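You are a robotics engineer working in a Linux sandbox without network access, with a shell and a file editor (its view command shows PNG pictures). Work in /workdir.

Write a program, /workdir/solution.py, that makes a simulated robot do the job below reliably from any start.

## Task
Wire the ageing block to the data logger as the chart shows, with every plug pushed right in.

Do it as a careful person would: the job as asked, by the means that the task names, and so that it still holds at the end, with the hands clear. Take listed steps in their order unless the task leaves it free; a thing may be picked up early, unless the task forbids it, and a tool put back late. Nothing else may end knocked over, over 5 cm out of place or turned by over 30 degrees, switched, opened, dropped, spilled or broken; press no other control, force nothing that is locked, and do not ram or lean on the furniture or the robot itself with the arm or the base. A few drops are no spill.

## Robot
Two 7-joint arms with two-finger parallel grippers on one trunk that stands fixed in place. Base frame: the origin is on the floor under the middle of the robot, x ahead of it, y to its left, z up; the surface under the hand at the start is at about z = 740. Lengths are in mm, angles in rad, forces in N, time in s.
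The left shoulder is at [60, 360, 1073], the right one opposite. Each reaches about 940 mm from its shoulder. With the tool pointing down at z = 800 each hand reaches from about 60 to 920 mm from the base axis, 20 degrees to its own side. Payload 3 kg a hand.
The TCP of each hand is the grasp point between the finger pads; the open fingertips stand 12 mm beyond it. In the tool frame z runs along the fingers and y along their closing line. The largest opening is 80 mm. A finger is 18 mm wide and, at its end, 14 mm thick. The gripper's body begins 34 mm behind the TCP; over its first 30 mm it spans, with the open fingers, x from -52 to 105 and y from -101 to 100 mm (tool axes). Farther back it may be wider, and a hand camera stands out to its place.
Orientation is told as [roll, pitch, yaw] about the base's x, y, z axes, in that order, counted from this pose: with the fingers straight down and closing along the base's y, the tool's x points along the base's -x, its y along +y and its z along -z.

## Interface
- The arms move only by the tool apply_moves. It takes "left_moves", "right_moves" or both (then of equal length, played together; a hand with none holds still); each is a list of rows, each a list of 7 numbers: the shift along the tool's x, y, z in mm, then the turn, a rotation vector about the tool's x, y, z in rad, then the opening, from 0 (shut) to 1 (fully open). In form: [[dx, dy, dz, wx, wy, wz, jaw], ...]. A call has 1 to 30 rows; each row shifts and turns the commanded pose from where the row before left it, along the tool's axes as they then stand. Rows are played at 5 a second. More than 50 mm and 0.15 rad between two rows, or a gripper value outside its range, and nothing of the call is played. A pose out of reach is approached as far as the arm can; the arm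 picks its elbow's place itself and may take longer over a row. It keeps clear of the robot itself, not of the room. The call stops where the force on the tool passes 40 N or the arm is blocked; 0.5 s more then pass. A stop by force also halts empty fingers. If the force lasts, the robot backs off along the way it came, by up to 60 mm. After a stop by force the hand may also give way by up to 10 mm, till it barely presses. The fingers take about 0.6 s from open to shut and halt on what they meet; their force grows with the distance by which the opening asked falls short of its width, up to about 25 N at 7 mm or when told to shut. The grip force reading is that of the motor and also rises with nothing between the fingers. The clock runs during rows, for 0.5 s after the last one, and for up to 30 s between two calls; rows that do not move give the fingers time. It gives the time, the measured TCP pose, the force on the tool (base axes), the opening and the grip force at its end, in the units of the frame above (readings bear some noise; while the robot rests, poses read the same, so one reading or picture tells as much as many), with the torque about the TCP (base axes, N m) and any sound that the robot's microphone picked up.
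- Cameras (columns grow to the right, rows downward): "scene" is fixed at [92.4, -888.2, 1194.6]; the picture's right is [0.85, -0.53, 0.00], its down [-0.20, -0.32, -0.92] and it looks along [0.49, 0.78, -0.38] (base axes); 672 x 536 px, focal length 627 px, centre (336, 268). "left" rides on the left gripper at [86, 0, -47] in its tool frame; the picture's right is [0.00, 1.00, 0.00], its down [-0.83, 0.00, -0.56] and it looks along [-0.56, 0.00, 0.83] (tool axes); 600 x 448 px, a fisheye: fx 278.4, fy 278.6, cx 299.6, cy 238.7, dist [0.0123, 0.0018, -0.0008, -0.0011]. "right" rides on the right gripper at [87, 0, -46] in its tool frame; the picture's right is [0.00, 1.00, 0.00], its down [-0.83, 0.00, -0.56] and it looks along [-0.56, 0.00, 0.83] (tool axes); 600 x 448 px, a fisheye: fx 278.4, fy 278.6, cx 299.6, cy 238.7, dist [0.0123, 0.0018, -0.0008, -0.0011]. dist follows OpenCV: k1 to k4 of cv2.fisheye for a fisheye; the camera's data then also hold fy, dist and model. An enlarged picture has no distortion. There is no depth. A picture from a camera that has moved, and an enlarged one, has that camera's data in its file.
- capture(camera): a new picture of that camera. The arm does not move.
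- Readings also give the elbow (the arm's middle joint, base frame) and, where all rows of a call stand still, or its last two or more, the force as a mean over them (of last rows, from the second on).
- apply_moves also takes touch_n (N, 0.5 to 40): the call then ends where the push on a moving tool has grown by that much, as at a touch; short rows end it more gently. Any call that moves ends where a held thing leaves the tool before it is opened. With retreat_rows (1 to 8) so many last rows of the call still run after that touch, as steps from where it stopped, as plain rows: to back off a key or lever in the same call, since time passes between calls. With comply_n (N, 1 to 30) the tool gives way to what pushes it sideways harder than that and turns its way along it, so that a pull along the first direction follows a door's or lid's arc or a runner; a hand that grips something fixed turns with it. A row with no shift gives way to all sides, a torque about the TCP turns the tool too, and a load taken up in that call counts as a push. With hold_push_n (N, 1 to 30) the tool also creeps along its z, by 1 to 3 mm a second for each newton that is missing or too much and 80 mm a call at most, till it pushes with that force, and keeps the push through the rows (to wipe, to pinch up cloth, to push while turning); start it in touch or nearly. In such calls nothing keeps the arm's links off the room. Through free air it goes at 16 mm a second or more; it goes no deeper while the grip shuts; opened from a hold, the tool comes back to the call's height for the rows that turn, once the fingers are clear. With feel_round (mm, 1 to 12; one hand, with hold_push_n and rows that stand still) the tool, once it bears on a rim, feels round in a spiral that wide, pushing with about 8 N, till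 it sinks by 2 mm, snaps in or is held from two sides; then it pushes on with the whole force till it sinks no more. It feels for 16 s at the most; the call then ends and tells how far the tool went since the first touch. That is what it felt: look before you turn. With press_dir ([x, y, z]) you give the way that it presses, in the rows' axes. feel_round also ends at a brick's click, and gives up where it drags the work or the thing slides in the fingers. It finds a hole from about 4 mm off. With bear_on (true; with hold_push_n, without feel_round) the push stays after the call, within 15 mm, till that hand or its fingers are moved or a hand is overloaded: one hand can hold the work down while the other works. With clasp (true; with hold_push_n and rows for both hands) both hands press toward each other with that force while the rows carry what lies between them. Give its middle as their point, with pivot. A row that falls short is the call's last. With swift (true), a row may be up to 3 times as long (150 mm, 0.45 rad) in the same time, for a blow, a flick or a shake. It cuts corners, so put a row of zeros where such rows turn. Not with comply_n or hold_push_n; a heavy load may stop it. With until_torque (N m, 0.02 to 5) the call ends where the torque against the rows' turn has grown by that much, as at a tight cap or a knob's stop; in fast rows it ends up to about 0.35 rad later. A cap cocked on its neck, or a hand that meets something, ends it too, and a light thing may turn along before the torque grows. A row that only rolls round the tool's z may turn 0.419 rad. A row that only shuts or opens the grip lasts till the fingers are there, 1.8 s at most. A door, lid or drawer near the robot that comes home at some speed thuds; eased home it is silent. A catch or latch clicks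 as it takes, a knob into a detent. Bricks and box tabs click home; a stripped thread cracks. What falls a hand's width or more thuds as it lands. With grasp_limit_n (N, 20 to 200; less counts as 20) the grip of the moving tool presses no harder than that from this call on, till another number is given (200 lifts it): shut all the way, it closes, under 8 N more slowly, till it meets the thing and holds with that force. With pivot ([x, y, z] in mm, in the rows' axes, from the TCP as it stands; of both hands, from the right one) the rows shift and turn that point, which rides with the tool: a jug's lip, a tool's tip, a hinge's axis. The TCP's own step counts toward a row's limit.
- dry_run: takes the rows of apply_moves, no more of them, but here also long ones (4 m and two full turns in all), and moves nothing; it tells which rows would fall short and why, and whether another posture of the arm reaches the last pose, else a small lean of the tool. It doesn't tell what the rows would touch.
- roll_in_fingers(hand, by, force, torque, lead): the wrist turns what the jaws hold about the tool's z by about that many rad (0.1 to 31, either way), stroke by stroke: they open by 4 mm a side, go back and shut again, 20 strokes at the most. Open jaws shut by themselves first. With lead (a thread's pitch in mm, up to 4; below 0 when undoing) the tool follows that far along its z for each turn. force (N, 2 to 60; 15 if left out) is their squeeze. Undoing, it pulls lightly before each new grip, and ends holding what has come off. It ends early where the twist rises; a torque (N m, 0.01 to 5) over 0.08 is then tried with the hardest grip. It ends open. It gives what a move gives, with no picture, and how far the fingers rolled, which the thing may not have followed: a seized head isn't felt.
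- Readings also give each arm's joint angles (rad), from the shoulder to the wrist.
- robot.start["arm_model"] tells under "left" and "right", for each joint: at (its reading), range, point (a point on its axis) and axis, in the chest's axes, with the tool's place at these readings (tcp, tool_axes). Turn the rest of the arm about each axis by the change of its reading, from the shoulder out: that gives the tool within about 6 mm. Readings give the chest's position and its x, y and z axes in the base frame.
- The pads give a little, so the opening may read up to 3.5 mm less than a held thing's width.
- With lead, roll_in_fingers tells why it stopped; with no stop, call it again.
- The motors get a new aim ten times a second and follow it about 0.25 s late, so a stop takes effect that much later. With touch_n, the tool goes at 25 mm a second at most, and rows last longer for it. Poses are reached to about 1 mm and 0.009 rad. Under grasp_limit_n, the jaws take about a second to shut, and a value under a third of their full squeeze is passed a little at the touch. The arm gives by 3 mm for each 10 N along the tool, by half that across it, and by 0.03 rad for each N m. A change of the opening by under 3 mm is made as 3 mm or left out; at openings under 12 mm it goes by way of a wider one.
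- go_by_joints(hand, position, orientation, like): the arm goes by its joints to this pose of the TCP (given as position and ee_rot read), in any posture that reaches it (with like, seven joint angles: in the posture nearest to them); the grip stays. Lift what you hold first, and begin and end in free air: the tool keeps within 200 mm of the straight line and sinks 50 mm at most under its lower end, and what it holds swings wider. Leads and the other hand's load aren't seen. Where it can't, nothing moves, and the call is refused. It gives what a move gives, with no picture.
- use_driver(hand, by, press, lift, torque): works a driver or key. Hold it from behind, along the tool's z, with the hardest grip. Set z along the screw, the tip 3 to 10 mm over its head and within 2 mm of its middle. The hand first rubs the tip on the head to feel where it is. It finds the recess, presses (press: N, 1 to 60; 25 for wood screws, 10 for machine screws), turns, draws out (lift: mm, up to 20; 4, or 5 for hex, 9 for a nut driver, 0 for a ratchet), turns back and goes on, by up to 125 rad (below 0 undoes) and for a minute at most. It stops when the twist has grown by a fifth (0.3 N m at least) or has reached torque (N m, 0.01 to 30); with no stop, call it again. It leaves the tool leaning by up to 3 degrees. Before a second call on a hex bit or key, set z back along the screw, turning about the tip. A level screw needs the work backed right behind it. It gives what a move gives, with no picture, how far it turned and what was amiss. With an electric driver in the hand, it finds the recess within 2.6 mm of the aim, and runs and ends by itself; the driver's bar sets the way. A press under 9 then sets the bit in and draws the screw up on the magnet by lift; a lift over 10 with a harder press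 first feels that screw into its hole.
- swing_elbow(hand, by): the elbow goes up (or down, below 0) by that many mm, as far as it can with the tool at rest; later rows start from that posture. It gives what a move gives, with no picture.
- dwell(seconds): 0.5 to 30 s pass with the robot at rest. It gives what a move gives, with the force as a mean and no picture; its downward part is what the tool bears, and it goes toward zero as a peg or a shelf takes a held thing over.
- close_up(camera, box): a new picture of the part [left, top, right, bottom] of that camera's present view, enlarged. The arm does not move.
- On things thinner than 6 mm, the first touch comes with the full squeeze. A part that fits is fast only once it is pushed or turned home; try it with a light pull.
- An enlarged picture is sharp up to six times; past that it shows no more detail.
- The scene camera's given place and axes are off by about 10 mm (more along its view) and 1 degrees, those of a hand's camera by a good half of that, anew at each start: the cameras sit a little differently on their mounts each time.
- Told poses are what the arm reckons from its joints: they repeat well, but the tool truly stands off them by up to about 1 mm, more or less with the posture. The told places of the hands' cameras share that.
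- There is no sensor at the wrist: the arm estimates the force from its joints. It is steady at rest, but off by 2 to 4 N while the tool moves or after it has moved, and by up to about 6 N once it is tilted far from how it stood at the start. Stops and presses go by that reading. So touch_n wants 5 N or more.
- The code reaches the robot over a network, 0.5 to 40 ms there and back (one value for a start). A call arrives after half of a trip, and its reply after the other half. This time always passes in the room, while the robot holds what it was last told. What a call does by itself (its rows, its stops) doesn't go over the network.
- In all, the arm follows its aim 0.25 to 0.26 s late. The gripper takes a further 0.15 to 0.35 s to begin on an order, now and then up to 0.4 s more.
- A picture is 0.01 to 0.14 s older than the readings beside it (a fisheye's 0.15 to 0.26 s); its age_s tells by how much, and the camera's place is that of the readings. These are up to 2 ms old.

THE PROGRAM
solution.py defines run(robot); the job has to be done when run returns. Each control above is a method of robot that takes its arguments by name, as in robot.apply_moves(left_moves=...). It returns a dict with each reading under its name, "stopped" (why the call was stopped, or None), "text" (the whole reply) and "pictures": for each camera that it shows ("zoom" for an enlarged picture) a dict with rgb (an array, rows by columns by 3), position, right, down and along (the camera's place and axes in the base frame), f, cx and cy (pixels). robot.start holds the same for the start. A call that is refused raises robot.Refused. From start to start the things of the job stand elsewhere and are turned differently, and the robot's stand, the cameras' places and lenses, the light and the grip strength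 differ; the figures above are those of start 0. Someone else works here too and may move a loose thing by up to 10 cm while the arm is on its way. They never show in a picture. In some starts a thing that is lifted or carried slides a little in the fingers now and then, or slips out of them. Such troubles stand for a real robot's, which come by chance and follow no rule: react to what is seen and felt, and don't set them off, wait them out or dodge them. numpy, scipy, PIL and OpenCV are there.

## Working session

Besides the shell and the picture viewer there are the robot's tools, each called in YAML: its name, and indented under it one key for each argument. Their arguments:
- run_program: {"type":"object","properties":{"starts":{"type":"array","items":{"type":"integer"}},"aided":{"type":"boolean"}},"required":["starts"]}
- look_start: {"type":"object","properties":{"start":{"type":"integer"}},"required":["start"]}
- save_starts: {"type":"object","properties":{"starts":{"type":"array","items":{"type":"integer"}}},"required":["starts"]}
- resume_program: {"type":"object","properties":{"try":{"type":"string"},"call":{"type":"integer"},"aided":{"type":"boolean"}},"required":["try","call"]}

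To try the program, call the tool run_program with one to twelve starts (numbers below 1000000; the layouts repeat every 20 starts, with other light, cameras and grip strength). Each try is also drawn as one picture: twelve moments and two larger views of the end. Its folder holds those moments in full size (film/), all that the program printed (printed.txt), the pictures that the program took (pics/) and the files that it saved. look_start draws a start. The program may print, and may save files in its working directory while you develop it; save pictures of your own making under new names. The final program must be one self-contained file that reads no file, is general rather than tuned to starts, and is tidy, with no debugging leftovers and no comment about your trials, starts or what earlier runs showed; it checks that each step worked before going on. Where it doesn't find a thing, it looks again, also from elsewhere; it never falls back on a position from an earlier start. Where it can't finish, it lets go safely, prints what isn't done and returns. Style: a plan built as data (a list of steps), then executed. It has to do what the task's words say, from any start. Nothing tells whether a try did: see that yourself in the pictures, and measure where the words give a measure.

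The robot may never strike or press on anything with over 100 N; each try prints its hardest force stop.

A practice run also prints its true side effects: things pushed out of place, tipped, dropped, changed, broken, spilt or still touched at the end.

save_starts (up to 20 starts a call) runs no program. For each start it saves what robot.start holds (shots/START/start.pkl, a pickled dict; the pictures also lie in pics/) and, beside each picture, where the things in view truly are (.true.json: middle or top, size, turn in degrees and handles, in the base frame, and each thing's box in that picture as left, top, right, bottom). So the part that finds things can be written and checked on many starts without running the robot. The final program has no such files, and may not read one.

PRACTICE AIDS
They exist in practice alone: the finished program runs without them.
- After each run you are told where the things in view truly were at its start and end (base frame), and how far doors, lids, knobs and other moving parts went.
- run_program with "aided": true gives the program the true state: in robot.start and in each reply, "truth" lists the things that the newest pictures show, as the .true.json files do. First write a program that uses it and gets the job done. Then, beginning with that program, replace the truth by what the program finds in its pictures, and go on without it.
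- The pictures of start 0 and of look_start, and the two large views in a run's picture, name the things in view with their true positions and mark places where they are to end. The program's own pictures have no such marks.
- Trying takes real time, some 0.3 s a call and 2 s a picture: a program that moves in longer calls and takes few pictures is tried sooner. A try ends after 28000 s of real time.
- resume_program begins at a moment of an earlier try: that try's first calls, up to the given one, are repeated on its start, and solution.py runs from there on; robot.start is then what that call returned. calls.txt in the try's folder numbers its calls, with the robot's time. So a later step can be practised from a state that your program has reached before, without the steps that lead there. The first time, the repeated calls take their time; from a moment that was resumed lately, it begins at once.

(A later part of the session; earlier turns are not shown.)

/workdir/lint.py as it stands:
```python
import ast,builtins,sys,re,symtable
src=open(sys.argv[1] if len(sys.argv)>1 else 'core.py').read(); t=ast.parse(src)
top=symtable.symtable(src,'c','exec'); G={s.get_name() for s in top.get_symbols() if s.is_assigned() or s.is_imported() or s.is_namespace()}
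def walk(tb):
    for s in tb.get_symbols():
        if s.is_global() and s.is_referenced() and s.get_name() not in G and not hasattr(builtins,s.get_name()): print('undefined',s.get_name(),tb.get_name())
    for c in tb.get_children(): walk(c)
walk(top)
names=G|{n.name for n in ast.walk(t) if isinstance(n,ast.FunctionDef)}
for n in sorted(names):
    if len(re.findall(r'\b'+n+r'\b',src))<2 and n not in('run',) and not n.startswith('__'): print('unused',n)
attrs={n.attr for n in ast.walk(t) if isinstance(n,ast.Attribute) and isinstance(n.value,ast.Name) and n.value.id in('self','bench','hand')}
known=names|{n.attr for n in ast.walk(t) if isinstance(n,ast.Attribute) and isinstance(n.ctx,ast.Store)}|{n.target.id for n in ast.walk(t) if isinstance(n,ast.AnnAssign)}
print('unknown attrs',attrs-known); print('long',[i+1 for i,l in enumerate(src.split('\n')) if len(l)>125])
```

View /workdir/v/m.png

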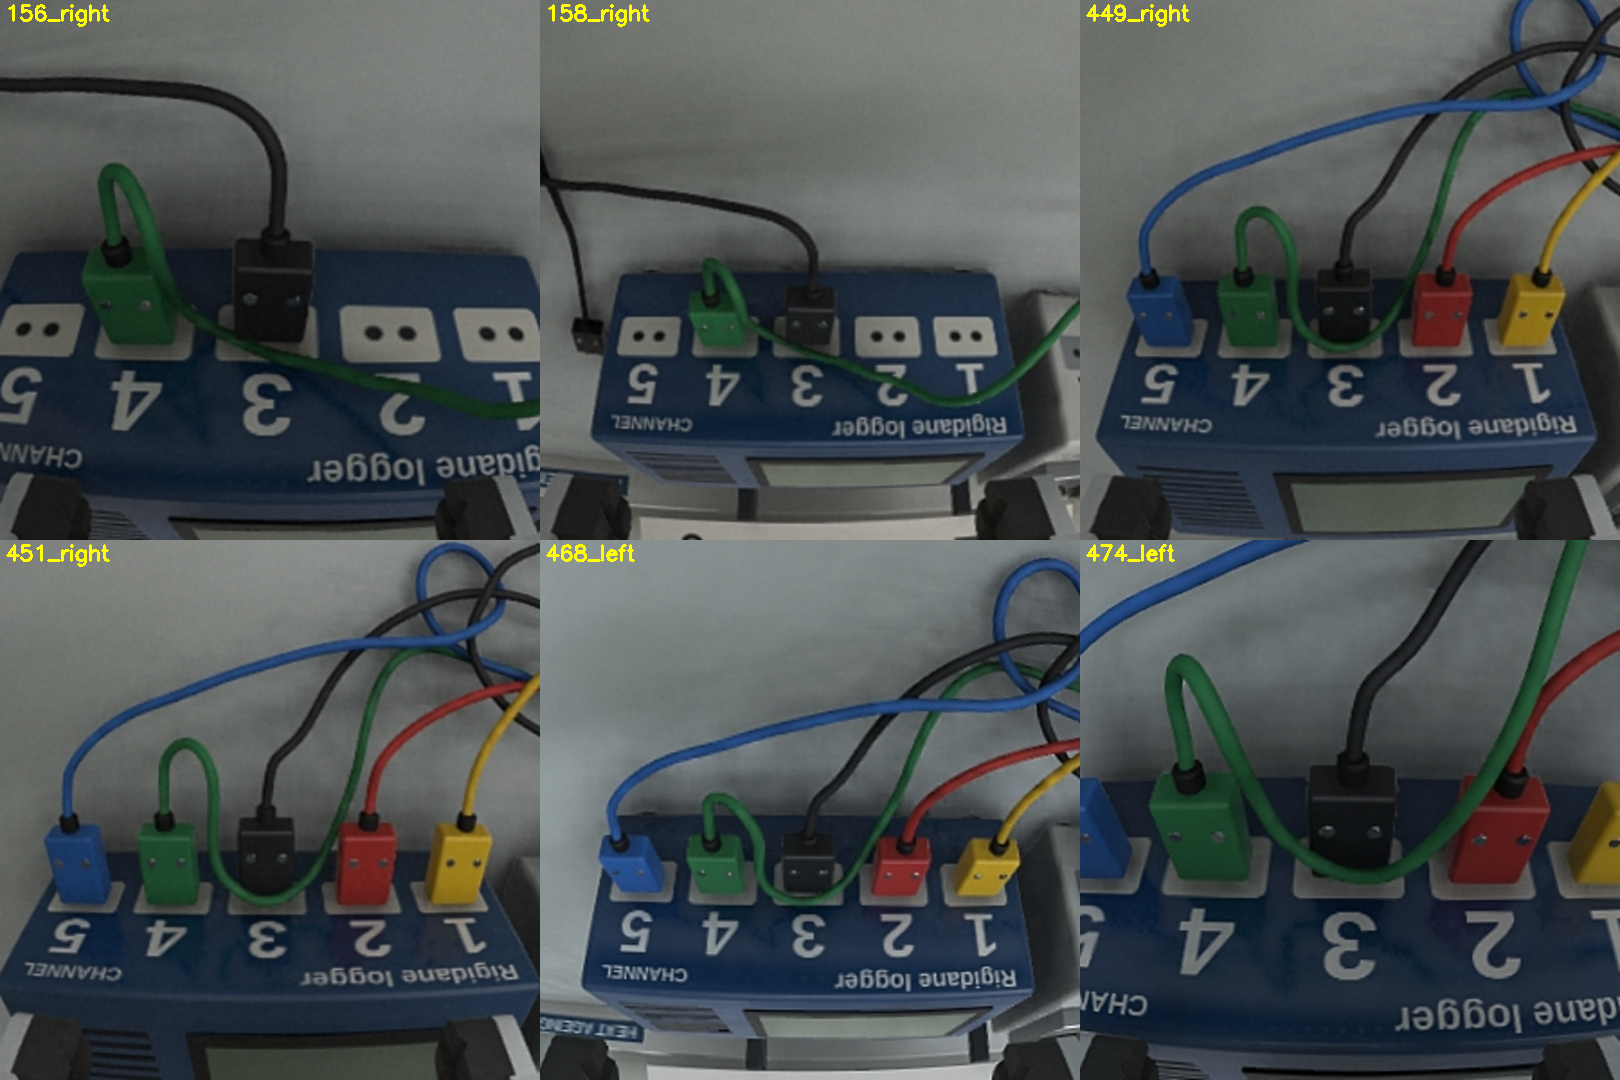

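```bash
cd /workdir && cmp solution.py runs/064_start419/solution.py && cmp solution.py cand064.py && echo "solution.py is the version that ran" && python lint.py && grep -nE "^(import|from) " solution.py && (grep -nE "open\(|pickle|truth|start [0-9]|TODO" solution.py || echo "no file reads or leftovers")
```

```text
solution.py is the version that ran
unknown attrs set()
long []
6:from collections import deque
7:from dataclasses import dataclass, replace
8:from itertools import islice, product
10:import cv2
11:import numpy as np
12:from scipy.optimize import least_squares
13:from scipy.spatial.transform import Rotation
no file reads or leftovers
```

View /workdir/runs/064_start411/film.png

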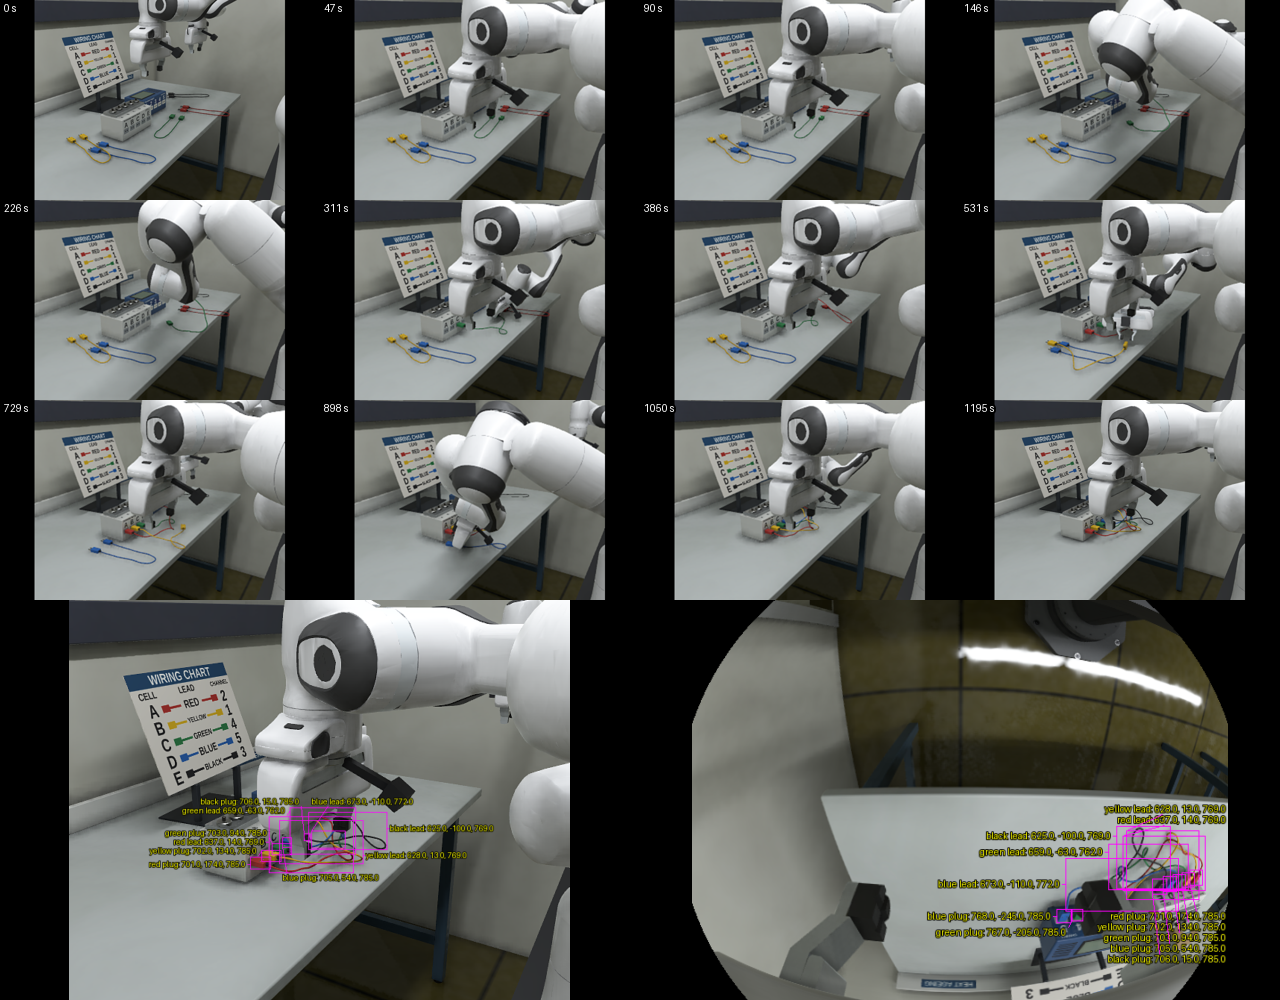

